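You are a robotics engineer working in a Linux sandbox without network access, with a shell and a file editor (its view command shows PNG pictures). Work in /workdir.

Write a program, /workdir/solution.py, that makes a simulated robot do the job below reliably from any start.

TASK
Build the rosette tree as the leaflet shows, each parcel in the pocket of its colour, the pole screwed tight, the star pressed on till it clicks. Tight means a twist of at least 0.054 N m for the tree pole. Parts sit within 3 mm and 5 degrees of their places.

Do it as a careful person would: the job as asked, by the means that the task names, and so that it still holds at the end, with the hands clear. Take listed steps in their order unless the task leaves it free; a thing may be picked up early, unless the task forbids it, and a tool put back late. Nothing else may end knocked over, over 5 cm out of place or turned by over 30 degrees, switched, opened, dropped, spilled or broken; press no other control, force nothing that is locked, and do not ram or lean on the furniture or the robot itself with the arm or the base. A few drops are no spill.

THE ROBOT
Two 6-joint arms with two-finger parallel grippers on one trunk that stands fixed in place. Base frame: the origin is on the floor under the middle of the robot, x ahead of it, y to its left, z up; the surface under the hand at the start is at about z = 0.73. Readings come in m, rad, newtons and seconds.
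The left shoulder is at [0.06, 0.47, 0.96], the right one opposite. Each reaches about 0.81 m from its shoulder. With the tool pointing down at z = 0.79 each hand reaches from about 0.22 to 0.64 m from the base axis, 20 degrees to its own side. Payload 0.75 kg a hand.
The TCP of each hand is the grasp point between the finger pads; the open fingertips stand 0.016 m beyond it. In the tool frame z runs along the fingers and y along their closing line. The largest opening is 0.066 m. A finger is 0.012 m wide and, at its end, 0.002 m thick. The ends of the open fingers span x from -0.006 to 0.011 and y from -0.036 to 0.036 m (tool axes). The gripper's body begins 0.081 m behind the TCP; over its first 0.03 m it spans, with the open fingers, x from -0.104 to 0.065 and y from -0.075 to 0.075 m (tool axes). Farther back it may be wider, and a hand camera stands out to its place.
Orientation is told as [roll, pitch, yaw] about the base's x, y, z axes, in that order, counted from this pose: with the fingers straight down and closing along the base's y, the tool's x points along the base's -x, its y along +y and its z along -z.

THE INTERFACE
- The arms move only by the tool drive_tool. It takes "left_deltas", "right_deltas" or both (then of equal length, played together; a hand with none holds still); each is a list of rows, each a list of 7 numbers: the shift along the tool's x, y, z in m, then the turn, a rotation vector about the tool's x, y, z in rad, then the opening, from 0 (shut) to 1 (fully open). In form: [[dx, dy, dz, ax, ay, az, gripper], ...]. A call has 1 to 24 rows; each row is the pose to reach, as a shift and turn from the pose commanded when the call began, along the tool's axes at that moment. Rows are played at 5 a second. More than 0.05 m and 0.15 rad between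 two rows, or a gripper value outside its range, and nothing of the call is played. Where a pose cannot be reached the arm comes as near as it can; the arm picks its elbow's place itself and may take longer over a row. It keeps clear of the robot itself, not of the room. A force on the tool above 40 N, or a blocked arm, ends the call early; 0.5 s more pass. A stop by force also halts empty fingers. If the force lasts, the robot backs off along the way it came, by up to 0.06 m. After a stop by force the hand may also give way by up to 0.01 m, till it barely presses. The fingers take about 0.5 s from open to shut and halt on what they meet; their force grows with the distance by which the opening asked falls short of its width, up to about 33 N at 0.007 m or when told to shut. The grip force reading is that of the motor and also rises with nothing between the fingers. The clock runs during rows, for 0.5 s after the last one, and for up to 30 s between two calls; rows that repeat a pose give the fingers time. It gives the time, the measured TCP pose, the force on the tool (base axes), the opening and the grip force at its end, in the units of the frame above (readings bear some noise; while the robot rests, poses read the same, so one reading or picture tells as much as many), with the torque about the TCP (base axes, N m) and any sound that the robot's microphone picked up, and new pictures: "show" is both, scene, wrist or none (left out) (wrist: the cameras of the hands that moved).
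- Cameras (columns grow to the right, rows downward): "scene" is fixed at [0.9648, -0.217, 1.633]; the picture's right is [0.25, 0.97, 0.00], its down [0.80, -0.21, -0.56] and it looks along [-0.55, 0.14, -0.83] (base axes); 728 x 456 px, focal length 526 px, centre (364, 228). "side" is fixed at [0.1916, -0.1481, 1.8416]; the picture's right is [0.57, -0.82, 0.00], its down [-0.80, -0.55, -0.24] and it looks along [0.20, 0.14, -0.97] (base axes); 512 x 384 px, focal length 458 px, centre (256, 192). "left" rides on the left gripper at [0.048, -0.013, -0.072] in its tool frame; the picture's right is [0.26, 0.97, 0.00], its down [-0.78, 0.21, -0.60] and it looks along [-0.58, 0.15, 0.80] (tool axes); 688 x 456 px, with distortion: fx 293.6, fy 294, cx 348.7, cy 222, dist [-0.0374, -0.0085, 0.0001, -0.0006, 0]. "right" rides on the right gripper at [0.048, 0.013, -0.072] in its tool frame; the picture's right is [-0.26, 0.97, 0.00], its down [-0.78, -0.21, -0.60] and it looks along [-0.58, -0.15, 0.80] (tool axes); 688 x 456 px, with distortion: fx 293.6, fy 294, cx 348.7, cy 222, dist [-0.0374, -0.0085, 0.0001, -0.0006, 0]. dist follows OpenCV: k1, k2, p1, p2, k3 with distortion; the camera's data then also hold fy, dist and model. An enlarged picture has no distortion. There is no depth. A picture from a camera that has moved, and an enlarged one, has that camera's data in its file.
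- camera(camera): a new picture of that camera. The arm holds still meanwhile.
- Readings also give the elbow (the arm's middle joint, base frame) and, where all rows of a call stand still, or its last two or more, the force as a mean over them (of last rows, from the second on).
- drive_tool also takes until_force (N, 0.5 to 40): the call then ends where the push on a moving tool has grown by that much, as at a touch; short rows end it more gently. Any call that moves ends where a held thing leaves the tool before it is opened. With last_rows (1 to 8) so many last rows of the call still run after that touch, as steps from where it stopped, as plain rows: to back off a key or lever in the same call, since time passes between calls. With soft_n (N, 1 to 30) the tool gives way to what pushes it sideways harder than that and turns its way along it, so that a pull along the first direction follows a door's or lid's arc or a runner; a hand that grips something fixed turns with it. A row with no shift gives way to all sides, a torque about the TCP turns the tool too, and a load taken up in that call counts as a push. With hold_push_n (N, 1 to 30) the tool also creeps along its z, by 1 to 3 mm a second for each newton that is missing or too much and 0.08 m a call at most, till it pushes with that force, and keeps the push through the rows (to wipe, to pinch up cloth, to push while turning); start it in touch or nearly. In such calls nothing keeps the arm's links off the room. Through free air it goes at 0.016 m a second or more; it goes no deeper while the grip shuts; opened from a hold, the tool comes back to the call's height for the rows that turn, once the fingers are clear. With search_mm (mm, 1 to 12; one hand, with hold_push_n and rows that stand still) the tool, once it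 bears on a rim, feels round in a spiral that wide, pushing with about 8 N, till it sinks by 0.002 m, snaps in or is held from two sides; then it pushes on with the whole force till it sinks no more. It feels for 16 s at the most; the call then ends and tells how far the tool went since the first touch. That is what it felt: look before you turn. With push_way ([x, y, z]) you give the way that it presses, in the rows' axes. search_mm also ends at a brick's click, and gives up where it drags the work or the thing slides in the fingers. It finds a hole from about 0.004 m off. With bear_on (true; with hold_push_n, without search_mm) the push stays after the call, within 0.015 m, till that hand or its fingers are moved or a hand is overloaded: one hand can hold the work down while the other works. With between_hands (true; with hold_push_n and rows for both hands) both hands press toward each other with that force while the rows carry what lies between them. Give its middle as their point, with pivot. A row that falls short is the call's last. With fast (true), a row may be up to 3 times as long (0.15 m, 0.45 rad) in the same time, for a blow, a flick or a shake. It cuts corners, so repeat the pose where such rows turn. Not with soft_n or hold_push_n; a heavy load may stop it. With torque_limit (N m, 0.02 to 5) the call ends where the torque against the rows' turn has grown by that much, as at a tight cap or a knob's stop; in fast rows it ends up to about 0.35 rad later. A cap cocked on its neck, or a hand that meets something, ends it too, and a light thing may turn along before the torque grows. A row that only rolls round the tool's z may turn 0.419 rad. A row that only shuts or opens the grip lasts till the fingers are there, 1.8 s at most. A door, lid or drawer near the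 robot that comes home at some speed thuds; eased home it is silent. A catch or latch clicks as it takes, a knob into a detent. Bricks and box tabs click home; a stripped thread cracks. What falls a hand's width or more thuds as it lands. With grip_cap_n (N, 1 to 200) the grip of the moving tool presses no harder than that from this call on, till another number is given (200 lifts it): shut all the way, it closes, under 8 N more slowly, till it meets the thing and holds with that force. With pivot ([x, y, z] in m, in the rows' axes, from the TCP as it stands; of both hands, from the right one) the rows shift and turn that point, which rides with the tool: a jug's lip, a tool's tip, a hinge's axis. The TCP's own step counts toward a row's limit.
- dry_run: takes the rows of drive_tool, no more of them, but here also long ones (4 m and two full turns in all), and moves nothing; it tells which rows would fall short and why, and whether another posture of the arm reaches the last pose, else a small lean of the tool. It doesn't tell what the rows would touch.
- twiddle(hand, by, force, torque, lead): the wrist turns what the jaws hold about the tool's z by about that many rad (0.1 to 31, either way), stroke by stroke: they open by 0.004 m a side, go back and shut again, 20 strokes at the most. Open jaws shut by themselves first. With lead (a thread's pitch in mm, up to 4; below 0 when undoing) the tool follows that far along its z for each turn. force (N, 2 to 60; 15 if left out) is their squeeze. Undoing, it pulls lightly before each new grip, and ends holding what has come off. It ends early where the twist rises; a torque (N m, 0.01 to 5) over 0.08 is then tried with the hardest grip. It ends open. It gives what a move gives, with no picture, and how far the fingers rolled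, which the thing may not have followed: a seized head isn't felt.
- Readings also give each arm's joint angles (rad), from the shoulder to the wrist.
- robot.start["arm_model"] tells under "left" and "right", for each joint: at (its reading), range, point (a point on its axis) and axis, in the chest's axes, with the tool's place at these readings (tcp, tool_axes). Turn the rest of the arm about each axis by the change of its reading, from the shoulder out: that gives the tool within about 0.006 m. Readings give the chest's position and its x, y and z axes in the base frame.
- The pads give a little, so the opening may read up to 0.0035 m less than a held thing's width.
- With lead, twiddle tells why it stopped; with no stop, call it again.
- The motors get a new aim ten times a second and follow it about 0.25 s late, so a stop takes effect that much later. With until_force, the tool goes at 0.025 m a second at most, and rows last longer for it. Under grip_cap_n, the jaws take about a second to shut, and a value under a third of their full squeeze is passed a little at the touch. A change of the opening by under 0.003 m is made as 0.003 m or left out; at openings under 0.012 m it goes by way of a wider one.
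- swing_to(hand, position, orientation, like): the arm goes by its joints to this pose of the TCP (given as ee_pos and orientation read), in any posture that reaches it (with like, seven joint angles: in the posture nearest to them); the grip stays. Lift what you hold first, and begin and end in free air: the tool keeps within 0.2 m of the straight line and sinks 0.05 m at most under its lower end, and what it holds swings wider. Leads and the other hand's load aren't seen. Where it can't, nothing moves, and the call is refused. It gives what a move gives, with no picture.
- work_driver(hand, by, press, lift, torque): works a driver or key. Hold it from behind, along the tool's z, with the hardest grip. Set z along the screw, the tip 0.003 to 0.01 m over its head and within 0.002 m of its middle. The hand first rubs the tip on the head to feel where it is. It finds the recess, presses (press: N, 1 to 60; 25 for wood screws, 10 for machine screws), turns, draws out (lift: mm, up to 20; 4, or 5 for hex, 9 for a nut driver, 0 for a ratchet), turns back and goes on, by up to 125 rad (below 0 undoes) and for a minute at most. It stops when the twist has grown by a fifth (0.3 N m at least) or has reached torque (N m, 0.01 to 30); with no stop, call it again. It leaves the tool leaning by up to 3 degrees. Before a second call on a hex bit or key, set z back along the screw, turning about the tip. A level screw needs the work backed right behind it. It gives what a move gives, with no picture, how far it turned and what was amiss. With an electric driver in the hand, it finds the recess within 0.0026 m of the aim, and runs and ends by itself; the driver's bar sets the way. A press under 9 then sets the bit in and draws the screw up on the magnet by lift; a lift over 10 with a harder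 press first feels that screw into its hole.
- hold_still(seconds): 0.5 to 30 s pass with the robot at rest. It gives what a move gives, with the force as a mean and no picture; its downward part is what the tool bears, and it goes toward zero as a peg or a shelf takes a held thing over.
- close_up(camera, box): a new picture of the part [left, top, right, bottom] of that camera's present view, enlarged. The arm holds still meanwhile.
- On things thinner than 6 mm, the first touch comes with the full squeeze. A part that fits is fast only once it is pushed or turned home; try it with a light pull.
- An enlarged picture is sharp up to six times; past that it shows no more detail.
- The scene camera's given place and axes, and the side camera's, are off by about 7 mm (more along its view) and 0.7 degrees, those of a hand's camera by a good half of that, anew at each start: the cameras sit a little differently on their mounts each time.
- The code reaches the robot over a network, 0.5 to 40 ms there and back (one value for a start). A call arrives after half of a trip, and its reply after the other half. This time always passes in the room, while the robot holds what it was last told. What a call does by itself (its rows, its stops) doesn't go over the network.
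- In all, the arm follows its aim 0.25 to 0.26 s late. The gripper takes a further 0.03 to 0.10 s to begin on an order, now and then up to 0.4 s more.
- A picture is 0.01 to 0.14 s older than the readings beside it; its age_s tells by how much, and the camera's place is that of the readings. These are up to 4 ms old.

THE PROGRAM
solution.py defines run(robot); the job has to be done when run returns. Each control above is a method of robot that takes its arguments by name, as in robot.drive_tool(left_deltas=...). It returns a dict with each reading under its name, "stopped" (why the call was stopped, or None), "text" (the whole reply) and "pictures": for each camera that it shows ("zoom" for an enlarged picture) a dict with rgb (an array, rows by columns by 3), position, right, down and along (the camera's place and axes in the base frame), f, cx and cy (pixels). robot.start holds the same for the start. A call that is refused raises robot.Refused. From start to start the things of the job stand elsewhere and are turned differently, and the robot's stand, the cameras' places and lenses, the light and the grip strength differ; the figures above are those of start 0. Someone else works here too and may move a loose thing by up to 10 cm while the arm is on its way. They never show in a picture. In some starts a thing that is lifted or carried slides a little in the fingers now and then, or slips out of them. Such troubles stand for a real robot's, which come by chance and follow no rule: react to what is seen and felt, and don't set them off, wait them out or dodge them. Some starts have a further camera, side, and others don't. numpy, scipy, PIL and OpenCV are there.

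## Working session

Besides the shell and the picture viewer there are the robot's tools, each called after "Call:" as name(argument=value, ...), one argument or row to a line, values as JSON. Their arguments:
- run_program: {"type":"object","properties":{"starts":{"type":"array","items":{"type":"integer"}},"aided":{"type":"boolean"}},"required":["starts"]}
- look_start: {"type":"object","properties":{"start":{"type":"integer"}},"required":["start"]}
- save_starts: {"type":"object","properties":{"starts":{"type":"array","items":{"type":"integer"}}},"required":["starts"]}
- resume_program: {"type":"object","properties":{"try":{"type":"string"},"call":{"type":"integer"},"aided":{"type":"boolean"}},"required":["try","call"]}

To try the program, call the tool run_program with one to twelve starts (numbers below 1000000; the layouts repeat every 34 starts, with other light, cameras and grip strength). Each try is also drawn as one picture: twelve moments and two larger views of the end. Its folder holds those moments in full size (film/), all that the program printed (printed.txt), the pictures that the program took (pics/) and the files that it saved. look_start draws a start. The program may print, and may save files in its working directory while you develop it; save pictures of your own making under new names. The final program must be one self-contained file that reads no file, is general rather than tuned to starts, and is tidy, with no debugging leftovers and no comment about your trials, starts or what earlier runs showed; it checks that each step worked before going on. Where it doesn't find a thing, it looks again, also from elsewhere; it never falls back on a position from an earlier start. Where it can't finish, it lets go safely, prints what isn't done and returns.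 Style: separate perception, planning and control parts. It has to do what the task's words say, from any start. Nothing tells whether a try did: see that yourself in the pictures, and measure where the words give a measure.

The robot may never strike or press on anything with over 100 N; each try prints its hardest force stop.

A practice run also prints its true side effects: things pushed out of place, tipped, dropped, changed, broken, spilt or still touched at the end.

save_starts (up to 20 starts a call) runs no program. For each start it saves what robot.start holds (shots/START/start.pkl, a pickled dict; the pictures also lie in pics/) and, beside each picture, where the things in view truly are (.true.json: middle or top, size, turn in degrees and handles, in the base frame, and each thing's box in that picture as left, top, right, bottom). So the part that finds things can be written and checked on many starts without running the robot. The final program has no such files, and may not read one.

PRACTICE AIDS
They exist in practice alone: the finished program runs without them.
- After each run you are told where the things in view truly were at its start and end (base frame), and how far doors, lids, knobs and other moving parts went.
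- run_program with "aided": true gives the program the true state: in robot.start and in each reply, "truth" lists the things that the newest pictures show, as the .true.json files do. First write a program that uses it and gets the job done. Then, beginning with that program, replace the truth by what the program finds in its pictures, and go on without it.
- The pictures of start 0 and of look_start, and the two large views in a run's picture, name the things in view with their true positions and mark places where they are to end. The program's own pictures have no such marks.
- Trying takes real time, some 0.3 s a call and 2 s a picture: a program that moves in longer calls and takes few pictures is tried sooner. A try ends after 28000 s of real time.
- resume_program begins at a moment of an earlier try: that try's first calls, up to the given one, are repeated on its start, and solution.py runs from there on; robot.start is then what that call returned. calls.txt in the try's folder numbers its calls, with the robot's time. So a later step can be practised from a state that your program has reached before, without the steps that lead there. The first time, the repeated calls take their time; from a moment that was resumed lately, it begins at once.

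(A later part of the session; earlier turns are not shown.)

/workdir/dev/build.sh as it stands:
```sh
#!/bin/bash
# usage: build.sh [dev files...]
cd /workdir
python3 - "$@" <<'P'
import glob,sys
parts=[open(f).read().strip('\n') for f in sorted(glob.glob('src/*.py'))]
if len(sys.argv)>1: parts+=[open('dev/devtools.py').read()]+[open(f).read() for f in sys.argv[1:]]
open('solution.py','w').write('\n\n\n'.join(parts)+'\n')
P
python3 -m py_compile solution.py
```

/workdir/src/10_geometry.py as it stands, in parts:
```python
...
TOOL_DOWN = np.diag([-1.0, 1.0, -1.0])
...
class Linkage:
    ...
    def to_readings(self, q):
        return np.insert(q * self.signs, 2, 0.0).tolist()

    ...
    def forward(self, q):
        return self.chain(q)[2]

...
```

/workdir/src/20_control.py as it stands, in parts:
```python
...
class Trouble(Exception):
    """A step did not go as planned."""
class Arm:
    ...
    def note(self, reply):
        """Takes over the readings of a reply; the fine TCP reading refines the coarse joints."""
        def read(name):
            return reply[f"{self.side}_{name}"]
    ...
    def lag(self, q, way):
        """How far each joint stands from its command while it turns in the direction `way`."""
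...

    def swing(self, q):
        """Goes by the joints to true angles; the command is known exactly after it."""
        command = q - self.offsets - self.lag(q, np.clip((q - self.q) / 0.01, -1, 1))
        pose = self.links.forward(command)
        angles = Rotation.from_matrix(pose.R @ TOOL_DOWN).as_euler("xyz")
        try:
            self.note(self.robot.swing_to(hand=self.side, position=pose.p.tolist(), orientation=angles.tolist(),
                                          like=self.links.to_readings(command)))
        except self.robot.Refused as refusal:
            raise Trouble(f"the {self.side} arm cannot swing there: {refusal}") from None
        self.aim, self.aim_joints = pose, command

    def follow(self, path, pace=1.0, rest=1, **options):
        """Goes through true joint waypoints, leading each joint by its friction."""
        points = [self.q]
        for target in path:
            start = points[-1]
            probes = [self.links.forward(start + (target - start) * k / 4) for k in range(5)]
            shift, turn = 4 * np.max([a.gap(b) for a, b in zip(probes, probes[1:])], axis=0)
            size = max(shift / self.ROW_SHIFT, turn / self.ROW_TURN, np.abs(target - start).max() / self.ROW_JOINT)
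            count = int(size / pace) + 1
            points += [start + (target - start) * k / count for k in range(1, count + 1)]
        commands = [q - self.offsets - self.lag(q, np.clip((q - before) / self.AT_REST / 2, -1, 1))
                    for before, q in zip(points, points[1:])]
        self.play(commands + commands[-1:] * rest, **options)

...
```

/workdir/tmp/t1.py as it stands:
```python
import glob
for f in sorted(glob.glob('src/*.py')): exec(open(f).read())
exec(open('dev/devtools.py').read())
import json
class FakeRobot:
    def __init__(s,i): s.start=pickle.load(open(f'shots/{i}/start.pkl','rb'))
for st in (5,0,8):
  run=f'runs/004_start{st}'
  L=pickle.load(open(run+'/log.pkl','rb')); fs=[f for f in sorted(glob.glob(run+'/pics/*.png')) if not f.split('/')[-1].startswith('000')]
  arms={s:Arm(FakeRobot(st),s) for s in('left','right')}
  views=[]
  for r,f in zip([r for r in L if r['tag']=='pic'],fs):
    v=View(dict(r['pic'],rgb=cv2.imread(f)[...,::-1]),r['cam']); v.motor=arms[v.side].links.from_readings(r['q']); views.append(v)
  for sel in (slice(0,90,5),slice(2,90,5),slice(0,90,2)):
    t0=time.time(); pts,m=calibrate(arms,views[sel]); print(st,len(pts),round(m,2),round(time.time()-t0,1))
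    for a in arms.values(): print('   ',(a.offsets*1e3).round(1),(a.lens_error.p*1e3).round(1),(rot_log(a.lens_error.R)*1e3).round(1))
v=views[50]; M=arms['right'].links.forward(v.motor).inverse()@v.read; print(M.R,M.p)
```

```bash
cd /workdir && tail -5 runs/032_start0/log.txt; cat runs/032_start0/printed.txt | tail -12; cat dev/t1.py; cat src/30_views.py src/40_map.py
```

```text
  File "solution.py", line 424, in swing
    raise Trouble(f"the {self.side} arm cannot swing there: {refusal}") from None
sol.Trouble: the right arm cannot swing there: it found no way there; nothing moved

#161 174s END
    ~~~~~~~~~~~~~~~~~~~~~~~~~~~~~~~~~~~~~~~~~~~~~~~~~~~~~~~~~~~~~~~~~~~~~~~~~~~~~~~~^^^^^^^^^^
  File "solution.py", line 1735, in seat_parcel
    self.travel(arm, run.joints[0])
    ~~~~~~~~~~~^^^^^^^^^^^^^^^^^^^^
  File "solution.py", line 1601, in travel
    arm.swing(start + (stop - start) * k / count)
    ~~~~~~~~~^^^^^^^^^^^^^^^^^^^^^^^^^^^^^^^^^^^^
  File "solution.py", line 424, in swing
    raise Trouble(f"the {self.side} arm cannot swing there: {refusal}") from None
sol.Trouble: the right arm cannot swing there: it found no way there; nothing moved

calls 161 real 174s
def run(robot):
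    DEV.robot=robot=Rec(robot)
    b,DEV.n0,DEV.k=pickle.load(open(RESUME,'rb')); arm=b.arms['right']; arm.robot=robot
    r=robot.hold_still(seconds=0.5); arm.note(r); arm.opening=0
    q0=arm.q.copy(); q1=np.array([0.9,0.95,0.89,-0.78,0.9,1.26]); print(q0.round(2))
    def attempt(name,q,back=True):
        try: t=arm.reply['t']; arm.swing(q); print(name,'ok',np.abs(arm.q-q).max().round(3),round(arm.reply['t']-t,1),end=' | ')
        except Trouble as e: print(name,'REFUSED',end=' | '); return
        if back:
            try: arm.swing(q0)
            except Trouble: print('back refused',end=' | ')
    Trouble.__init__=_ti
    e=np.eye(6); T0=arm.pose; qs=q0.copy(); d=q1-q0
    for j in range(6): attempt('only%d'%j,q0+0.5*d*e[j]*(1 if j not in(1,) else 0.3))
    print()
    for name,m in (('arm',[1,1,1,0,0,0]),('arm+4',[1,1,1,0,1,0]),('arm+3',[1,1,1,1,0,0]),('no5',[1,1,1,1,1,0]),('wrist',[0,0,0,1,1,1])): attempt(name,q0+0.5*d*m)
    print()
    for t in (0.3,0.5,0.7,1.0): attempt('seq%g'%t,qs+d*t,False)
    print()
    attempt('home',qs,False)
    q0=qs-0.3*e[1]; attempt('high',q0,False)
    for t in (0.3,0.4,0.5,1.0): attempt('h%g'%t,q0+d*t)
    attempt('waist',q0-0.9*e[0])
    print()
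# =============================================================================================
# Perception: pictures and self-calibration
# =============================================================================================

class View:
    """A picture with its camera; `read` is the camera's pose as told, `pose` the true one."""

    def __init__(self, picture, side):
        self.side = side
        self.rgb = np.ascontiguousarray(picture["rgb"])
        f = picture["f"]
        self.K = np.array([[f, 0, picture["cx"]], [0, picture.get("fy", f), picture["cy"]], [0, 0, 1.0]])
        self.dist = np.array(picture.get("dist", np.zeros(5)), float)
        axes = np.array([picture["right"], picture["down"], picture["along"]]).T
        self.read = self.pose = Pose(Rotation.from_matrix(axes).as_matrix(), picture["position"])
        self.size = self.rgb.shape[1::-1]
        self.screens, self.cache = [], {}

    def blurred(self, sigma):
        level = max(-1, round(2 * math.log2(sigma)))
        if level not in self.cache:
            self.cache[level] = cv2.GaussianBlur(self.rgb.astype(np.float32), (0, 0), 2 ** (level / 2))
        return self.cache[level]

    def project(self, points):
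        """Pixels of world points; those behind or far beside the camera land outside."""
        local = (np.asarray(points) - self.pose.p) @ self.pose.R
        xy = local[..., :2] / np.maximum(local[..., 2:], 1e-4)
        r2 = np.minimum((xy ** 2).sum(-1, keepdims=True), 3.0)
        xy = xy * (1 + r2 * (self.dist[0] + r2 * self.dist[1]))
        return xy * [self.K[0, 0], self.K[1, 1]] + self.K[:2, 2]

    def normalised(self, pixels):
        pixels = np.asarray(pixels, float).reshape(-1, 1, 2)
        return cv2.undistortPointsIter(pixels, self.K, self.dist, None, None, (3, 20, 1e-9))[:, 0]

    def rays(self, pixels):
        xy = self.normalised(pixels)
        return unit(np.c_[xy, np.ones(len(xy))]) @ self.pose.R.T

    def onto_level(self, pixels, height):
        rays = self.rays(pixels)
        return self.pose.p + rays * ((height - self.pose.p[2]) / rays[:, 2:])

    def inside(self, pixels, border=0):
        return ((pixels >= border) & (pixels <= np.array(self.size) - 1 - border)).all(-1)


def find_features(view, sift):
    """SIFT features away from the black fingers: normalised places and descriptors."""
    grey = cv2.cvtColor(view.rgb, cv2.COLOR_RGB2GRAY)
    bright = np.percentile(grey, 80)
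    dark = (cv2.GaussianBlur(view.rgb.max(2), (0, 0), 1.5) < 0.33 * bright).astype(np.uint8)
    dark = cv2.dilate(cv2.morphologyEx(dark, cv2.MORPH_OPEN, np.ones((15, 15))), np.ones((17, 17)))
    keys, descriptors = sift.detectAndCompute(cv2.convertScaleAbs(grey, alpha=140 / bright), 1 - dark)
    return view.normalised([k.pt for k in keys]), np.sqrt(descriptors / descriptors.sum(1, keepdims=True))


def match_features(first, second):
    """Index pairs of features that look alike and agree on one relative pose."""
    distance = np.sqrt(np.maximum(2 - 2 * first[1] @ second[1].T, 0))
    best, nearest = distance.argmin(1), np.partition(distance, 1, axis=1)
    mutual = distance.argmin(0)[best] == np.arange(len(best))
    a = np.flatnonzero((nearest[:, 0] < 0.78 * nearest[:, 1]) & mutual)
    if len(a) < 16:
        return []
    _, agree = cv2.findEssentialMat(first[0][a], second[0][best[a]], np.eye(3), cv2.USAC_FAST, 0.99, 0.003, 300)
    if agree is None or agree.sum() < 12:
        return []
    a = a[agree.ravel() > 0]
    return zip(a, best[a])


def find_tracks(views):
    """Features seen in three views or more, as arrays: view index, track index, normalised place."""
    sift = cv2.SIFT_create(1000, contrastThreshold=0.02, enable_precise_upscale=True)
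    features = [find_features(view, sift) for view in views]
    track_of = {}
    for i, j in itertools.combinations(range(len(views)), 2):
        for a, b in match_features(features[i], features[j]):
            one, other = track_of.setdefault((i, a), {i: a}), track_of.setdefault((j, b), {j: b})
            if not one.keys() & other.keys():
                one.update(other)
                track_of.update(dict.fromkeys(other.items(), one))
    tracks = [t for t in {id(t): t for t in track_of.values()}.values() if len(t) >= 3]
    seen = [(i, k, features[i][0][a]) for k, track in enumerate(tracks) for i, a in track.items()]
    return tuple(np.array(column) for column in zip(*seen))


def sum_by(index, values):
    total = np.zeros((index.max() + 1,) + values.shape[1:])
    np.add.at(total, index, values)
    return total


def calibrate(arms, views):
    """Finds each arm's encoder offsets and its camera's mounting error by bundle adjustment.

    Gives the features' places in the world and the median miss in pixels.
    """
    view_of, track_of, seen = find_tracks(views)
    prior = np.tile([0.03, 0.02, 0.02, 0.06, 0.06, 0.06] + [0.004] * 3 + [0.007] * 2, len(arms))

    def cameras(x):
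        for arm, error in zip(arms.values(), x.reshape(len(arms), -1)):
            arm.offsets, arm.lens_error = error[:6].copy(), Pose(rot_exp([*error[9:], 0]), error[6:9])
        poses = [arms[v.side].true_camera(v) for v in views]
        return np.array([c.p for c in poses]), np.array([c.R for c in poses])

    x = np.zeros(len(prior))
    P, R = cameras(x)
    rays = unit(np.einsum("nij,nj->ni", R[view_of], np.c_[seen, np.ones(len(seen))]))
    across = np.eye(3) - rays[:, :, None] * rays[:, None, :]
    points = np.linalg.solve(sum_by(track_of, across + 1e-3 * np.eye(3)),
                             sum_by(track_of, across @ P[view_of][..., None] + 1e-3 * (P[view_of] + 0.4 * rays)[..., None]))[..., 0]
    f = views[0].K[0, 0]
    for step in range(14):
        P, R = cameras(x)
        moves = [cameras(x + 1e-6 * e) for e in np.eye(len(x))]
        by_error = np.stack([np.c_[p - P, rot_log(r @ R.transpose(0, 2, 1))] for p, r in moves], -1) / 1e-6
        offset = points[track_of] - P[view_of]
        local = np.einsum("nji,nj->ni", R[view_of], offset)
        depth = np.maximum(local[:, 2:], 0.03)
        miss = (local[:, :2] / depth - seen) * f
        slope = np.concatenate([np.tile(np.eye(2), (len(miss), 1, 1)), -(local[:, :2] / depth)[..., None]], 2)
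        J_point = f / depth[..., None] * slope @ R[view_of].transpose(0, 2, 1)
        J_error = np.concatenate([-J_point, np.cross(J_point, offset[:, None])], 2) @ by_error[view_of]
        size = np.linalg.norm(miss, axis=1)
        weight = ((local[:, 2] > 0.03) / (1 + (size / max(0.6, 16 * 0.6 ** step)) ** 2) / 0.25)[:, None, None]
        to_error, to_point = (weight * J_error).transpose(0, 2, 1), (weight * J_point).transpose(0, 2, 1)
        inverse = np.linalg.inv(sum_by(track_of, to_point @ J_point) + 100 * np.eye(3))
        coupling, pull = sum_by(track_of, to_error @ J_point), sum_by(track_of, to_point @ miss[..., None])
        reduced = coupling @ inverse
        H = (to_error @ J_error).sum(0) + np.diag(prior ** -2) - (reduced @ coupling.transpose(0, 2, 1)).sum(0)
        g = (to_error @ miss[..., None]).sum(0)[:, 0] + x / prior ** 2 - (reduced @ pull).sum(0)[:, 0]
        change = -np.linalg.solve(H, g)
        points -= (inverse @ (pull + (change @ coupling)[..., None]))[..., 0]
        x += change
    for view, p, r in zip(views, *cameras(x)):
        view.pose, view.tool = Pose(r, p), arms[view.side].links.forward(view.motor + arms[view.side].offsets)
    return points[sum_by(track_of, 1.0 * (size < 1)) >= 3], np.median(size)
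# =============================================================================================
# Perception: the table seen from above
# =============================================================================================

def colour_cast(views):
    """One camera's colour cast, as logarithms, from the grey mat that fills the table's middle."""
    middle = np.stack(np.meshgrid(np.linspace(0.35, 0.6, 40), np.linspace(-0.25, 0.1, 60), MAT), -1)[:, :, 0]
    colours = []
    for view in views:
        pixels = view.project(middle)
        colours.append(sample(view.rgb, pixels)[sample(clear_share(view), pixels) > 0.5])
    colours = np.log(np.concatenate(colours) + 6.0)
    return np.median(colours - colours[:, 1:2], 0).astype(np.float32)


def clear_share(view, screens=()):
    """An image that fades from 1 to 0 towards the picture's border and towards what screens it."""
    clear = np.pad(np.ones((view.size[1] - 2, view.size[0] - 2), np.uint8), 1)
    for solid, pose in [*view.screens, *screens]:
        quads = pose.apply(solid.quads)
        ahead = ((quads - view.pose.p) @ view.pose.R[:, 2] > 0.005).all(1)
        for quad in view.project(quads[ahead]):
            cv2.fillConvexPoly(clear, quad.astype(np.int32), 0)
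    return np.clip((cv2.distanceTransform(clear, cv2.DIST_L2, 3) - 4) / 40, 0, 1) ** 2


def kernel(radius, inner=-1):
    """Offsets, as complex numbers, and weights that average over a disc or a ring of cells."""
    steps = np.arange(-int(radius), int(radius) + 1)
    offsets = steps[:, None] + 1j * steps
    within = (abs(offsets) <= radius) & (abs(offsets) > inner)
    return offsets, (within / within.sum()).astype(np.float32)


def mean_within(image, radius, inner=-1):
    return cv2.filter2D(image, -1, kernel(radius, inner)[1])


class TopView:
    """Many pictures merged into one map of the table, a millimetre to the cell.

    Colours are logarithms, counted from those of the mat: `tint` has red over green as its real
    and blue over green as its imaginary part. Things are sharp at the height that it is made for.
    """

    CORNER, SHAPE, COARSE = np.array([0.14, -0.70]), (720, 1280), 8
    TINTS = {"red": 0.8 + 0.08j, "blue": -0.27 + 0.46j, "green": -0.6 - 0.3j, "gold": 0.27 - 0.9j,
             "brown": 0.31 - 0.28j, "wood": 0.15 - 0.21j}

    def __init__(self, layers, height):
        """Each layer is a view with its logarithmic colours and its clear share."""
        rows, columns = (np.arange(0, n, self.COARSE) + (self.COARSE - 1) / 2 for n in self.SHAPE)
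        xy = self.place(np.stack(np.meshgrid(rows, columns, indexing="ij"), -1))
        points = np.concatenate([xy, np.full(xy.shape[:2] + (1,), height)], -1)
        colours, total = np.zeros(self.SHAPE + (3,), np.float32), np.full(self.SHAPE, 1e-4, np.float32)
        for view, logarithm, clear in layers:
            rays = points - view.pose.p
            distance = np.linalg.norm(rays, axis=2)
            pixels = self.fine(view.project(points))
            weight = sample(clear, pixels) * self.fine((rays[..., 2] / distance) ** 6 / distance ** 3)
            colours += sample(logarithm, pixels) * weight[..., None]
            total += weight
        red, green, blue = np.moveaxis(colours / total[..., None], -1, 0)
        self.light, self.tint = (red + green + blue) / 3, red - green + 1j * (blue - green)
        self.seen = total > 0.01

    def fine(self, grid):
        return cv2.resize(grid.astype(np.float32), self.SHAPE[::-1])

    @classmethod
    def place(cls, cell):
        return cls.CORNER + np.asarray(cell) / 1000

    @classmethod
    def cell(cls, place):
        return np.round((np.asarray(place)[..., :2] - cls.CORNER) * 1000).astype(int)

    def share(self, colour):
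        """How much of each cell has a colour."""
        relative = self.tint / np.complex64(self.TINTS[colour])
        share = np.clip(relative.real, 0, 1) * np.exp(-(np.angle(relative) / 0.45) ** 2)
        return share * np.clip(-2.5 * self.light - 0.75, 0, 1) if colour == "brown" else share

    def spokes(self, radius, inner):
        """How well the brightness in a ring round each cell runs in straight lines to that cell."""
        light = cv2.GaussianBlur(self.light, (0, 0), 0.8)
        slope = (cv2.Sobel(light, -1, 0, 1) + 1j * cv2.Sobel(light, -1, 1, 0)) ** 2
        grain = cv2.GaussianBlur(np.dstack([slope.real, slope.imag, abs(slope)]), (0, 0), 1.5)
        offsets, weights = kernel(radius, inner)
        across = -np.exp(2j * np.angle(offsets)) * weights
        return sum(cv2.filter2D(grain[..., k] / (grain[..., 2] + 0.004), -1, part.astype(np.float32))
                   for k, part in enumerate((across.real, across.imag)))
```

```bash
cd /workdir && python3 - <<'P'
import re
f='src/20_control.py'; s=open(f).read()
old=s[s.index("    def swing(self, q):"):s.index("    def follow(")]
new='''    def swing(self, q):
        """Goes by the joints to true angles, in shorter legs if need be; the command is known exactly after it."""
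        command = q - self.offsets - self.lag(q, np.clip((q - self.q) / 0.01, -1, 1))
        pose = self.links.forward(command)
        angles = Rotation.from_matrix(pose.R @ TOOL_DOWN).as_euler("xyz")
        try:
            self.note(self.robot.swing_to(hand=self.side, position=pose.p.tolist(), orientation=angles.tolist(),
                                          like=self.links.to_readings(command)))
        except self.robot.Refused as refusal:
            if np.abs(q - self.q).max() < 0.1:
                raise Trouble(f"the {self.side} arm cannot swing there: {refusal}") from None
            self.swing((self.q + q) / 2)
            return self.swing(q)
        self.aim, self.aim_joints = pose, command

'''
s=s.replace(old,new); open(f,'w').write(s)
P
dev/build.sh dev/harness.py
```

```text
(no output)
```

Call:
run_program(
  starts=[0],
)

```text
start 0: the program ran to its end; ended at 633 s after 549 calls; force stops 0; side effects: tr rosette is still touched; picture: runs/036_start0/film.png
truly, at the start (base frame, m): red toy parcel middle [0.318, -0.072, 0.751], turned -155.0 degrees; blue toy parcel middle [0.427, -0.046, 0.751], turned -165.0 degrees; red toy parcel middle [0.321, -0.022, 0.751], turned -6.0 degrees; blue toy parcel middle [0.343, -0.232, 0.751], turned 9.0 degrees; tree trunk middle [0.616, 0.114, 0.764], turned 150.0 degrees; giant green rosette middle [0.578, 0.24, 0.751], turned 95.0 degrees; red spacer bead middle [0.413, 0.221, 0.744], turned 21.0 degrees; huge cream rosette middle [0.611, -0.36, 0.751], turned 88.0 degrees; red spacer bead middle [0.328, 0.241, 0.744], turned -9.0 degrees; large green rosette middle [0.492, -0.217, 0.75], turned -90.0 degrees; red spacer bead middle [0.337, 0.279, 0.744], turned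 -85.0 degrees; medium cream rosette middle [0.428, 0.086, 0.75], turned 88.0 degrees; red spacer bead middle [0.412, -0.005, 0.744], turned -90.0 degrees; small green rosette middle [0.464, -0.419, 0.747], turned 159.0 degrees; red spacer bead middle [0.386, -0.063, 0.744], turned 180.0 degrees; little cream rosette middle [0.445, 0.31, 0.745], turned -69.0 degrees
truly, at the end (base frame, m): red toy parcel middle [0.557, -0.096, 0.765], turned 179.0 degrees; blue toy parcel middle [0.558, -0.024, 0.765], turned 179.0 degrees; red toy parcel middle [0.487, -0.023, 0.765], turned -90.0 degrees; blue toy parcel middle [0.486, -0.096, 0.765], turned 180.0 degrees; tree trunk middle [0.522, -0.059, 0.786], turned 82.0 degrees; giant green rosette middle [0.58, 0.238, 0.812], turned 95.0 degrees; red spacer bead middle [0.413, 0.221, 0.744], turned 21.0 degrees; huge cream rosette middle [0.611, -0.36, 0.751], turned 88.0 degrees; red spacer bead middle [0.328, 0.241, 0.744], turned -9.0 degrees; large green rosette middle [0.492, -0.217, 0.75], turned -90.0 degrees; red spacer bead middle [0.337, 0.279, 0.744], turned -85.0 degrees; medium cream rosette middle [0.428, 0.086, 0.75], turned 88.0 degrees; red spacer bead middle [0.412, -0.005, 0.744], turned -90.0 degrees; small green rosette middle [0.464, -0.419, 0.747], turned 159.0 degrees; red spacer bead middle [0.386, -0.063, 0.744], turned 180.0 degrees; little cream rosette middle [0.445, 0.311, 0.745], turned -69.0 degrees
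#548 T: no free route for the left arm
n)
    ~~~~~~~~~~~~~~~~~~~^^^^^^^^^^
  File "solution.py", line 1865, in check_pole_top
    views += self.watch(arm, [q], pole.pose.p - 0.005 * UP, 0.018)
             ~~~~~~~~~~^^^^^^^^^^^^^^^^^^^^^^^^^^^^^^^^^^^^^^^^^^^
  File "solution.py", line 1615, in watch
    self.travel(arm, q)
    ~~~~~~~~~~~^^^^^^^^
  File "solution.py", line 1600, in travel
    for stop in route(Figure(arm, arm.width, loaded=True), self.planner.room(arm), arm.q, goal):
                ~~~~~^^^^^^^^^^^^^^^^^^^^^^^^^^^^^^^^^^^^^^^^^^^^^^^^^^^^^^^^^^^^^^^^^^^^^^^^^^
  File "solution.py", line 1362, in route
    raise Trouble(f"no free route for the {figure.arm.side} arm")
sol.Trouble: no free route for the left arm

calls 548 real 755s
```

```bash
cd /workdir && awk '/ERRAND wooden/{p=1} p' runs/036_start0/log.txt | grep -v '^  File\|^    ' | cut -c1-130 | head -230
```

```text
#321 336s ERRAND wooden pole right lean 1.4 cost 0.1 at [610.6 -160.8 753.7] 
#327 342s    g61 check_lying POLE n1 sup 0.93 d [1.9 2.5 2.1] [0.6 -0.9 -4.6]
#330 344s       nudge [-2.6 -1.4 -2.7] F [-11.4  -4.9   5.8]
#332 346s    g62 check_lying POLE n2 sup 0.95 d [-1.5 -0.8 -1.2] [-0.3 0.1 28.1]
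#333 347s       nudge [-21.9 -19.7 -28.3] F [ 1.   2.2 -7.5]
#334 348s       nudge [-7.4 -2.3 -2.5] F [-11.2  -2.7   6. ]
#335 348s       nudge [-0.8 0.2 -0.5] F [-10.4  -1.9   6.4]
#338 353s    grip 0.0067 14.7
#341 357s    g63 check_held POLE n1 sup 0.91 d [2.0 -2.1 2.2] [0.3 0.8 0.0]
#345 361s    g64 check_held POLE n1 sup 0.96 d [-0.3 0.1 -0.4] [-0.1 0.0 -0.0]
#356 375s    g65 check_base BASE n2 sup 0.93 d [0.7 -0.4 -0.5] [-0.4 0.0 -0.2]
#356 375s    g66 check_pole_foot POLE_FOOT n2 sup 0.96 d [3.1 1.9 -1.2] [2.3 -1.5 -0.0]
#357 378s       nudge [2.5 -0.7 2.1] F [-0.6 -1.  -8. ]
#358 378s       nudge [-0.2 -0.1 1.4] F [-10.5  -5.6   4.8]
#359 379s       nudge [-0.1 0.3 1.0] F [-11.6  -4.6   4.8]
#360 381s       nudge [0.9 -1.0 0.2] F [-1.4  1.5  5.3]
#361 383s       nudge [-0.3 -1.0 -0.6] F [ 8.   3.3 -1.9]
#362 385s       nudge [-0.6 -0.7 -2.4] F [-8.4 -4.   4.2]
#363 387s       nudge [-0.0 0.3 -1.0] F [ 2.1 -0.9 -7.8]
#364 389s       nudge [0.6 0.4 -1.6] F [-6.6 -2.2  6.7]
#365 391s       nudge [0.3 0.7 0.9] F [-8.  -3.4  7.6]
#366 393s       nudge [0.4 0.9 3.3] F [-4.7 -3.3  7.7]
#368 396s    g67 check_base BASE n1 sup 0.97 d [-0.6 0.9 0.6] [0.1 0.1 -0.0]
#368 396s    g68 check_pole_foot POLE_FOOT n1 sup 0.77 d [-0.8 0.5 -0.4] [0.2 -0.0 0.0]
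#372 413s    g69 check_base BASE n1 sup 0.96 d [-0.4 -0.4 0.2] [0.0 -0.0 0.1]
#372 413s    g70 check_pole_foot POLE_FOOT n1 sup 0.68 d [1.1 -3.2 1.1] [-0.6 -0.5 -0.0]
#374 417s       nudge [-0.1 -0.4 -1.3] F [3.  2.6 4.5]
#375 417s       nudge [-0.6 -0.8 -2.7] F [-9.  -2.9  4.6]
#376 418s       nudge [-0.1 0.0 0.3] F [ 3.2  0.8 -8. ]
#377 422s    grip 0.0078 20.5
#381 437s    g71 check_base BASE n1 sup 0.95 d [-0.1 0.1 -0.1] [-0.0 -0.1 0.0]
#381 437s    g72 check_pole_foot POLE_FOOT n1 sup 0.70 d [0.8 -2.7 1.1] [-0.6 -0.5 -0.0]
#383 441s       nudge [-1.2 -0.4 0.1] F [13.2  7.6 -8.3]
#384 441s       nudge [-1.3 -0.2 -0.8] F [-10.9  -6.1   5.3]
#385 442s       nudge [0.4 -0.3 0.1] F [-10.7  -5.    4.4]
#386 446s    grip 0.0089 13.7
#390 462s    g73 check_base BASE n1 sup 0.96 d [0.1 0.1 -0.0] [-0.0 0.0 -0.2]
#390 462s    g74 check_pole_foot POLE_FOOT n1 sup 0.69 d [1.0 -2.9 0.6] [-0.5 -0.4 -0.0]
#392 466s       nudge [1.5 0.3 0.1] F [ 8.5  4.6 -8.7]
#393 466s       nudge [1.1 0.6 1.5] F [12.5  4.9 -9.7]
#394 467s       nudge [0.4 0.4 -0.4] F [-1.2 -1.   4. ]
#395 471s    grip 0.0085 18.7
#399 486s    g75 check_base BASE n1 sup 0.94 d [-0.1 -0.1 0.1] [0.0 0.0 -0.0]
#399 486s    g76 check_pole_foot POLE_FOOT n1 sup 0.69 d [0.8 -2.8 0.8] [-0.4 -0.3 -0.0]
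#401 489s       nudge [-0.9 -0.4 0.8] F [10.7  5.8 -8.9]
#402 490s       nudge [0.0 0.6 -0.0] F [-11.7  -4.9   4.6]
#403 490s       nudge [0.5 0.2 0.4] F [11.1  5.8 -8.3]
#404 495s    grip 0.0085 20.4
#408 511s    g77 check_base BASE n1 sup 0.96 d [-0.1 -0.1 -0.0] [-0.0 -0.0 0.4]
#408 511s    g78 check_pole_foot POLE_FOOT n1 sup 0.65 d [0.8 -3.1 0.6] [-0.3 -0.2 -0.0]
#410 515s       nudge [0.6 0.1 0.0] F [ 1.7  1.2 -2.4]
#411 516s       nudge [-0.0 -0.8 -1.2] F [ 7.7  3.6 -1.9]
#412 516s       nudge [-1.4 -0.6 -1.9] F [-4.1 -2.1 -1.9]
#413 517s       nudge [0.3 -0.1 -0.1] F [-12.3  -4.7   5.6]
#414 521s    grip 0.0085 20.0
#418 537s    g79 check_base BASE n1 sup 0.97 d [0.8 0.3 -0.1] [0.0 0.0 0.1]
#418 537s    g80 check_pole_foot POLE_FOOT n1 sup 0.67 d [1.5 -2.5 0.4] [-0.2 -0.2 -0.0]
#420 541s       nudge [0.0 -0.8 0.7] F [12.8  6.8 -8.3]
#421 541s       nudge [-0.1 -0.6 0.9] F [-8.5 -5.7  4.5]
#422 542s       nudge [0.8 -0.4 -0.9] F [-9.9 -5.5  4.8]
#423 543s       nudge [-0.1 0.4 0.7] F [13.1  4.7 -9.5]
#424 546s    grip 0.0085 21.0
#428 561s    g81 check_base BASE n1 sup 0.96 d [-0.5 -0.1 -0.0] [0.0 0.0 0.1]
#428 561s    g82 check_pole_foot POLE_FOOT n1 sup 0.70 d [0.8 -2.3 0.3] [-0.1 -0.1 -0.0]
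#430 565s       nudge [-1.4 0.4 -0.9] F [ 3.6  2.9 -6.3]
#431 566s       nudge [-0.2 -0.8 -0.9] F [-2.  -0.6 -7.9]
#432 566s       nudge [-0.4 1.3 0.7] F [ 0.6 -0.8 -1.5]
#433 567s       nudge [-0.9 1.3 0.3] F [ 4.   2.7 -3.2]
#434 567s       nudge [0.1 -0.5 -0.2] F [-4.2 -0.5 -0.6]
#435 572s    grip 0.0085 20.8
#439 587s    g83 check_base BASE n1 sup 0.95 d [0.6 0.2 0.1] [-0.0 -0.0 -0.1]
#439 588s    g84 check_pole_foot POLE_FOOT n1 sup 0.67 d [1.4 -2.1 0.1] [-0.1 -0.2 -0.0]
#441 592s       nudge [0.7 0.2 0.2] F [-9.6 -3.   5.5]
#442 593s       nudge [0.8 0.1 0.3] F [12.3  5.8 -8.5]
#443 593s       nudge [-0.9 0.8 -0.3] F [12.6  5.1 -8.7]
#444 594s       nudge [-0.5 0.0 -0.4] F [-6.9 -2.5 -1.3]
#445 598s    grip 0.0085 18.5
#449 614s    g85 check_base BASE n1 sup 0.97 d [-0.1 -0.2 -0.0] [0.0 0.0 -0.5]
#449 614s    g86 check_pole_foot POLE_FOOT n1 sup 0.68 d [0.6 -0.9 0.5] [0.4 0.1 0.0]
#451 618s       nudge [0.5 0.3 1.4] F [-4.1 -1.4  3.9]
#452 618s       nudge [-0.2 -0.5 0.2] F [2.3 1.2 2.9]
#453 619s       nudge [-0.8 -0.6 -0.8] F [-11.3  -5.    4.9]
#454 620s       nudge [-0.7 -0.5 -1.0] F [-8.4 -4.8  3.9]
#455 620s       nudge [-0.4 -0.2 -0.4] F [-5.4 -2.8 -0.9]
#456 624s    grip 0.0085 21.0
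#460 639s    g87 check_base BASE n1 sup 0.98 d [-0.0 0.2 -0.0] [0.0 -0.0 -0.2]
#460 640s    g88 check_pole_foot POLE_FOOT n1 sup 0.70 d [1.0 -1.6 -0.1] [0.1 -0.1 -0.0]
#462 643s       nudge [-0.0 -0.6 -1.1] F [ 9.8  5.5 -8.3]
#463 644s       nudge [0.3 -1.2 -1.0] F [ 7.1  2.5 -7.7]
#464 644s       nudge [0.1 -0.8 -0.0] F [11.9  3.7 -7.8]
#465 649s    grip 0.0085 21.2
#469 663s    g89 check_base BASE n1 sup 0.98 d [0.0 0.1 -0.0] [-0.0 -0.0 -0.0]
#469 663s    g90 check_pole_foot POLE_FOOT n1 sup 0.67 d [0.9 -1.3 -0.3] [0.2 -0.1 0.0]
#471 667s       nudge [-0.7 0.7 0.0] F [-10.1  -3.    5.5]
#472 667s       nudge [0.3 0.4 0.6] F [ 5.2  3.7 -0.5]
#473 668s       nudge [-0.3 -0.0 -0.9] F [ 5.8  1.4 -3.5]
#474 672s    grip 0.0085 20.7
#478 687s    g91 check_base BASE n1 sup 0.99 d [-0.0 0.1 -0.0] [0.0 0.0 -0.1]
#478 687s    g92 check_pole_foot POLE_FOOT n1 sup 0.63 d [0.6 -0.4 -0.2] [0.4 0.0 0.0]
#479 689s ERRAND brown trunk left lean 1.25 cost 1.2 at [618.1 115.4 762.3] 
#486 696s    g93 check_lying TRUNK n1 sup 0.79 d [1.3 0.3 -0.4] [-0.0 0.1 -0.7]
#489 698s       nudge [-1.4 0.4 -0.1] F [-10.3   6.5   8. ]
#491 699s    g94 check_lying TRUNK n2 sup 0.88 d [-0.6 -0.0 0.1] [0.0 0.2 1.2]
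#492 700s       nudge [-0.0 -0.4 -0.3] F [-9.8  7.6  6.3]
#493 700s       nudge [0.4 0.4 0.0] F [-9.6  7.7  7.6]
#494 701s       nudge [-0.4 -0.4 -0.6] F [-10.8   7.3   6.2]
#497 704s    grip 0.0252 12.5
#500 706s    g95 check_held TRUNK n1 sup 0.97 d [-0.0 0.1 -0.5] [0.3 0.5 0.0]
#510 716s    g96 check_pole_top POLE_TOP n2 sup 0.87 d [0.6 -0.2 -1.2] [0.0 -0.0 0.0]
#514 719s    g97 check_held TRUNK n1 sup 0.96 d [0.1 0.1 0.4] [-0.2 -0.2 0.0]
#516 721s       nudge [0.2 1.2 1.4] F [ 3.7 -1.4  5. ]
#517 722s       nudge [0.4 0.2 1.3] F [-3.9  2.8  1.5]
#518 723s       nudge [0.1 -0.4 -0.5] F [-0.4 -0.7  3.1]
#519 724s       nudge [0.5 -0.3 -1.7] F [-4.7  3.   3.2]
#520 724s       nudge [0.3 0.1 1.3] F [ 15.8 -13.5  -3.5]
#521 725s       nudge [0.3 0.0 -1.6] F [ 3.  -3.1  4.7]
#523 727s    g98 check_held TRUNK n1 sup 0.99 d [0.1 0.0 -0.0] [-0.3 -0.1 0.0]
#529 739s    g99 check_seated TRUNK n1 sup 0.87 d [0.2 0.1 0.7] [-0.2 -0.1 -1.0]
#529 739s ERRAND giant green rosette left lean 1.05 cost 1.1 at [579.9 241.0 744.7] 
#534 743s    g100 check_lying ROSETTE n1 sup 0.65 d [-0.5 0.4 0.0] [0.0 -0.0 -2.2]
#537 745s       nudge [-2.0 1.6 -1.3] F [-8.1  5.7  8. ]
#539 746s    g101 check_lying ROSETTE n2 sup 0.67 d [0.3 0.2 -0.2] [0.0 -0.1 -0.7]
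#540 746s       nudge [0.2 1.1 -1.5] F [-9.9  5.   7. ]
#541 747s       nudge [0.3 0.8 -0.5] F [-4.5  3.   6.1]
#542 747s       nudge [-0.4 -0.4 -0.4] F [-7.3  3.4  5.9]
#545 751s    grip 0.02 0.7
#548 754s    g102 check_held ROSETTE n1 sup 0.85 d [0.0 -0.7 -0.5] [-0.1 0.4 -0.0]
#548 755s TROUBLE no free route for the left arm
#548 755s Traceback (most recent call last):
sol.Trouble: no free route for the left arm

#548 755s END
```

View /workdir/runs/036_start0/film.png

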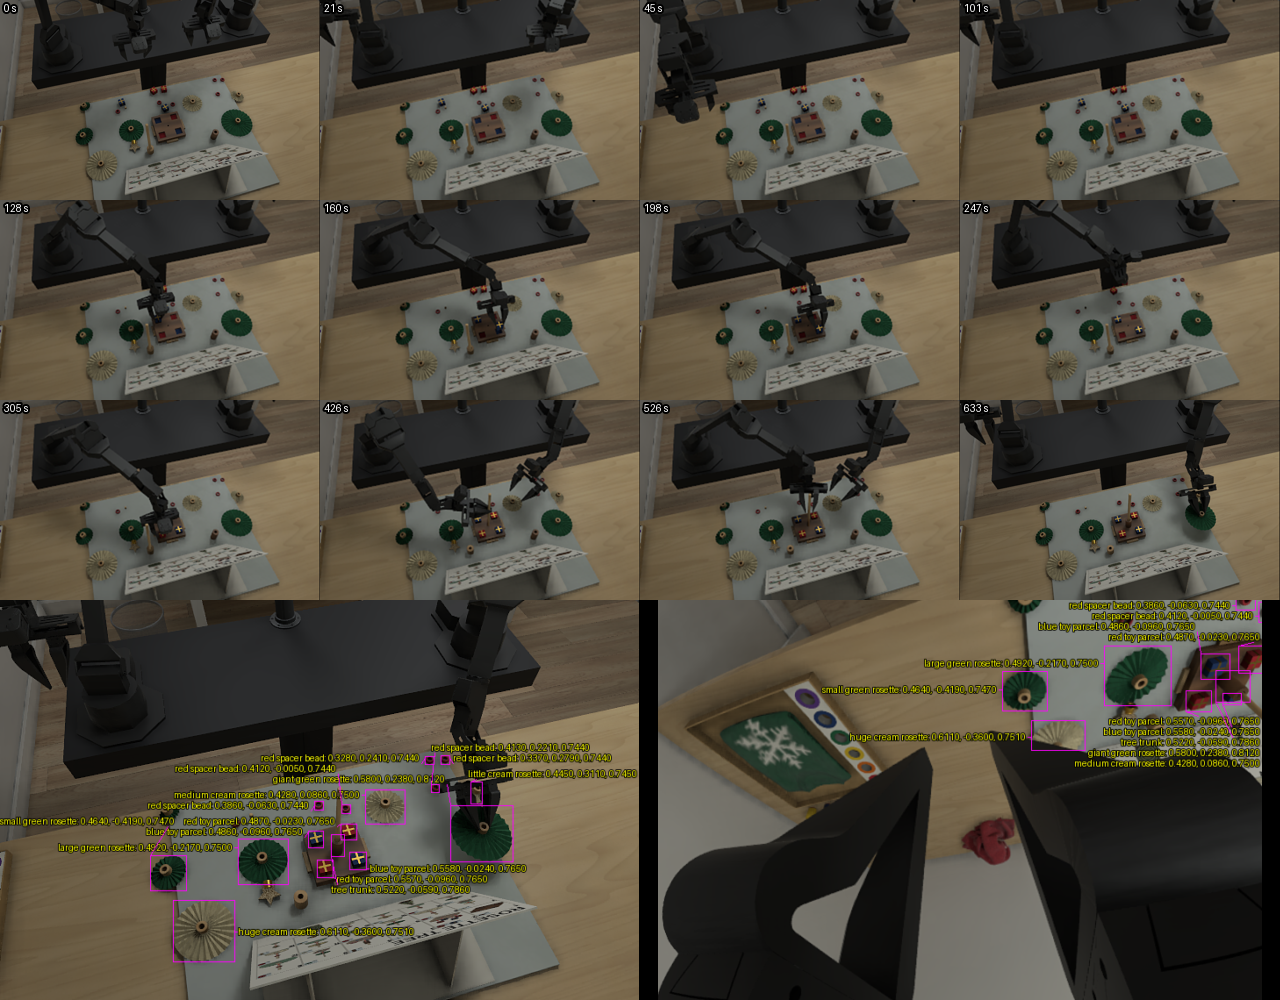

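```bash
cd /workdir && ls runs/036_start0 | head -30; tail -3 runs/036_start0/calls.txt; cat tmp/pre.py | head -60; grep -rl "went\|screw" runs/0[0-3]*/printed.txt 2>/dev/null | head
```

```text
calls.log
calls.txt
film
film.png
gauges.pkl
log.txt
pics
printed.txt
solution.py
state_135.pkl
state_235.pkl
state_276.pkl
state_321.pkl
state_479.pkl
state_529.pkl
state_94.pkl
survey_94.pkl
546 632.7 s drive_tool
547 633.4 s drive_tool
548 633.4 s close_up
import glob
for f in sorted(glob.glob('/workdir/src/*.py')): exec(open(f).read())
exec(open('/workdir/dev/devtools.py').read())
exec(open('/workdir/dev/plot.py').read())
import json
class FakeRobot:
    def __init__(s,i): s.start=pickle.load(open(f'/workdir/shots/{i}/start.pkl','rb'))
def ortho(v,origin,ex,ey,xr,yr,s=4000,step=0.01,gain=1.0,grid_on=True):
    xs=np.arange(xr[0],xr[1],1/s); ys=np.arange(yr[0],yr[1],1/s)
    P=np.array(origin)+xs[None,:,None]*np.array(ex)+ys[:,None,None]*np.array(ey)
    px=v.project(P).astype(np.float32)
    im=cv2.remap(v.rgb[...,::-1],px[...,0],px[...,1],cv2.INTER_CUBIC)
    if gain!=1: im=(255*(im/255.)**(1/gain)).astype(np.uint8)
    im=np.ascontiguousarray(im)
    if grid_on:
        ov=im.copy()
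        for x in np.arange(np.ceil(xr[0]/step),xr[1]/step):
            c=int(round((x*step-xr[0])*s)); cv2.line(ov,(c,0),(c,im.shape[0]),(0,255,255) if x else (0,0,255),1)
        for y in np.arange(np.ceil(yr[0]/step),yr[1]/step):
            c=int(round((y*step-yr[0])*s)); cv2.line(ov,(0,c),(im.shape[1],c),(0,255,255) if y else (0,0,255),1)
        im=cv2.addWeighted(im,0.65,ov,0.35,0)
        for x in np.arange(np.ceil(xr[0]/step),xr[1]/step): cv2.putText(im,'%g'%round(x*step*1e3,1),(int((x*step-xr[0])*s)-8,10),0,0.35,(255,255,255))
        for y in np.arange(np.ceil(yr[0]/step),yr[1]/step): cv2.putText(im,'%g'%round(y*step*1e3,1),(0,int((y*step-yr[0])*s)+3),0,0.35,(255,255,255))
    return im
def tri(vs,pxs):
    A=np.zeros((3,3)); b=np.zeros(3)
    for v,p in zip(vs,pxs):
        r=v.rays([p])[0]; M=np.eye(3)-np.outer(r,r); A+=M; b+=M@v.pose.p
    X=np.linalg.solve(A,b); return X,[np.linalg.norm(v.project(X)-p).round(1) for v,p in zip(vs,pxs)]
def circ(v,pxs,z):
    P=v.onto_level(pxs,z)[:,:2]; s=np.linalg.lstsq(np.c_[2*P,np.ones(len(P))],(P**2).sum(1),rcond=None)[0]
    return s[:2],2e3*np.sqrt(s[2]+s[:2]@s[:2])
def draw(fit,k=0,crop=True,size=460,col=(0,255,255),im=None):
    v=fit.views[k]; e=Edges(fit.solid,fit.pose,v,fit.spacing,fit.screens[k]); im=np.ascontiguousarray(v.rgb[...,::-1])
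    lo,hi=(np.maximum(e.pixels.min(0)-25,0).astype(int),np.minimum(e.pixels.max(0)+25,v.size).astype(int)) if crop and len(e.pixels) else (np.zeros(2,int),np.array(v.size))
    s=size/max(hi-lo); im=cv2.resize(im[lo[1]:hi[1],lo[0]:hi[0]],None,fx=s,fy=s,interpolation=cv2.INTER_CUBIC)
    for p in (e.pixels-lo+0.5)*s-0.5: cv2.circle(im,tuple((p*16).astype(int).tolist()),12,col,-1,cv2.LINE_AA,4)
    return np.ascontiguousarray(im[::-1,::-1])
def tell(n,f): 
    C=np.sqrt(np.diag(np.linalg.inv(f.information))) if hasattr(f,'information') else np.zeros(6)
    print(n,(f.pose.p*1e3).round(2),'tilt',np.degrees(f.pose.R[:2,2]).round(2),'sup %.2f sc %.2f'%(f.support,f.score),'sd',(C[:3]*1e3).round(2),np.degrees(C[3:]).round(1))
def big_set(st):
    fn=f'/workdir/tmp/big{st}.pkl'
    if os.path.exists(fn): return load_views(fn)
    run=f'/workdir/runs/004_start{st}'
    L=pickle.load(open(run+'/log.pkl','rb')); fs=[f for f in sorted(glob.glob(run+'/pics/*.png')) if not f.split('/')[-1].startswith('000')]
    arms={s:Arm(FakeRobot(st),s) for s in('left','right')}; views=[]
    for r,f in zip([r for r in L if r['tag']=='pic'],fs):
        v=View(dict(r['pic'],rgb=cv2.imread(f)[...,::-1]),r['cam']); v.motor=arms[v.side].links.from_readings(r['q']); v.width=0.066; views.append(v)
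    pts,m=calibrate(arms,views[::2])
    for v in views: v.pose=arms[v.side].true_camera(v); v.tool=arms[v.side].links.forward(v.motor+arms[v.side].offsets)
    save_views(fn,views,pts=pts,cal={s:np.r_[a.offsets,a.lens_error.p,rot_log(a.lens_error.R)] for s,a in arms.items()}); return load_views(fn)
def solve_dims(make,x0,groups,reach=0.0008,sp=0.001,S=[.01,.01,.01,.1,.1,.1],rounds=4,free=None):
    """groups: list of (views, pose). Gauss-Newton on the dimensions with a pose per group."""
    x=np.array(x0,float); poses=[p for _,p in groups]; free=range(len(x)) if free is None else free
    for it in range(rounds):
        solid=make(*x); H=np.eye(len(x))*1.0; g=np.zeros(len(x)); alts=[make(*(x+0.01*np.eye(len(x))[k])) for k in range(len(x))]
        for gi,(vs,_) in enumerate(groups):
            f=Fit(solid,vs,poses[gi],S,sp).refine((2*reach,reach,reach)); poses[gi]=f.pose; Js=[];ms=[];ws=[]
            for e in f.edges():
```

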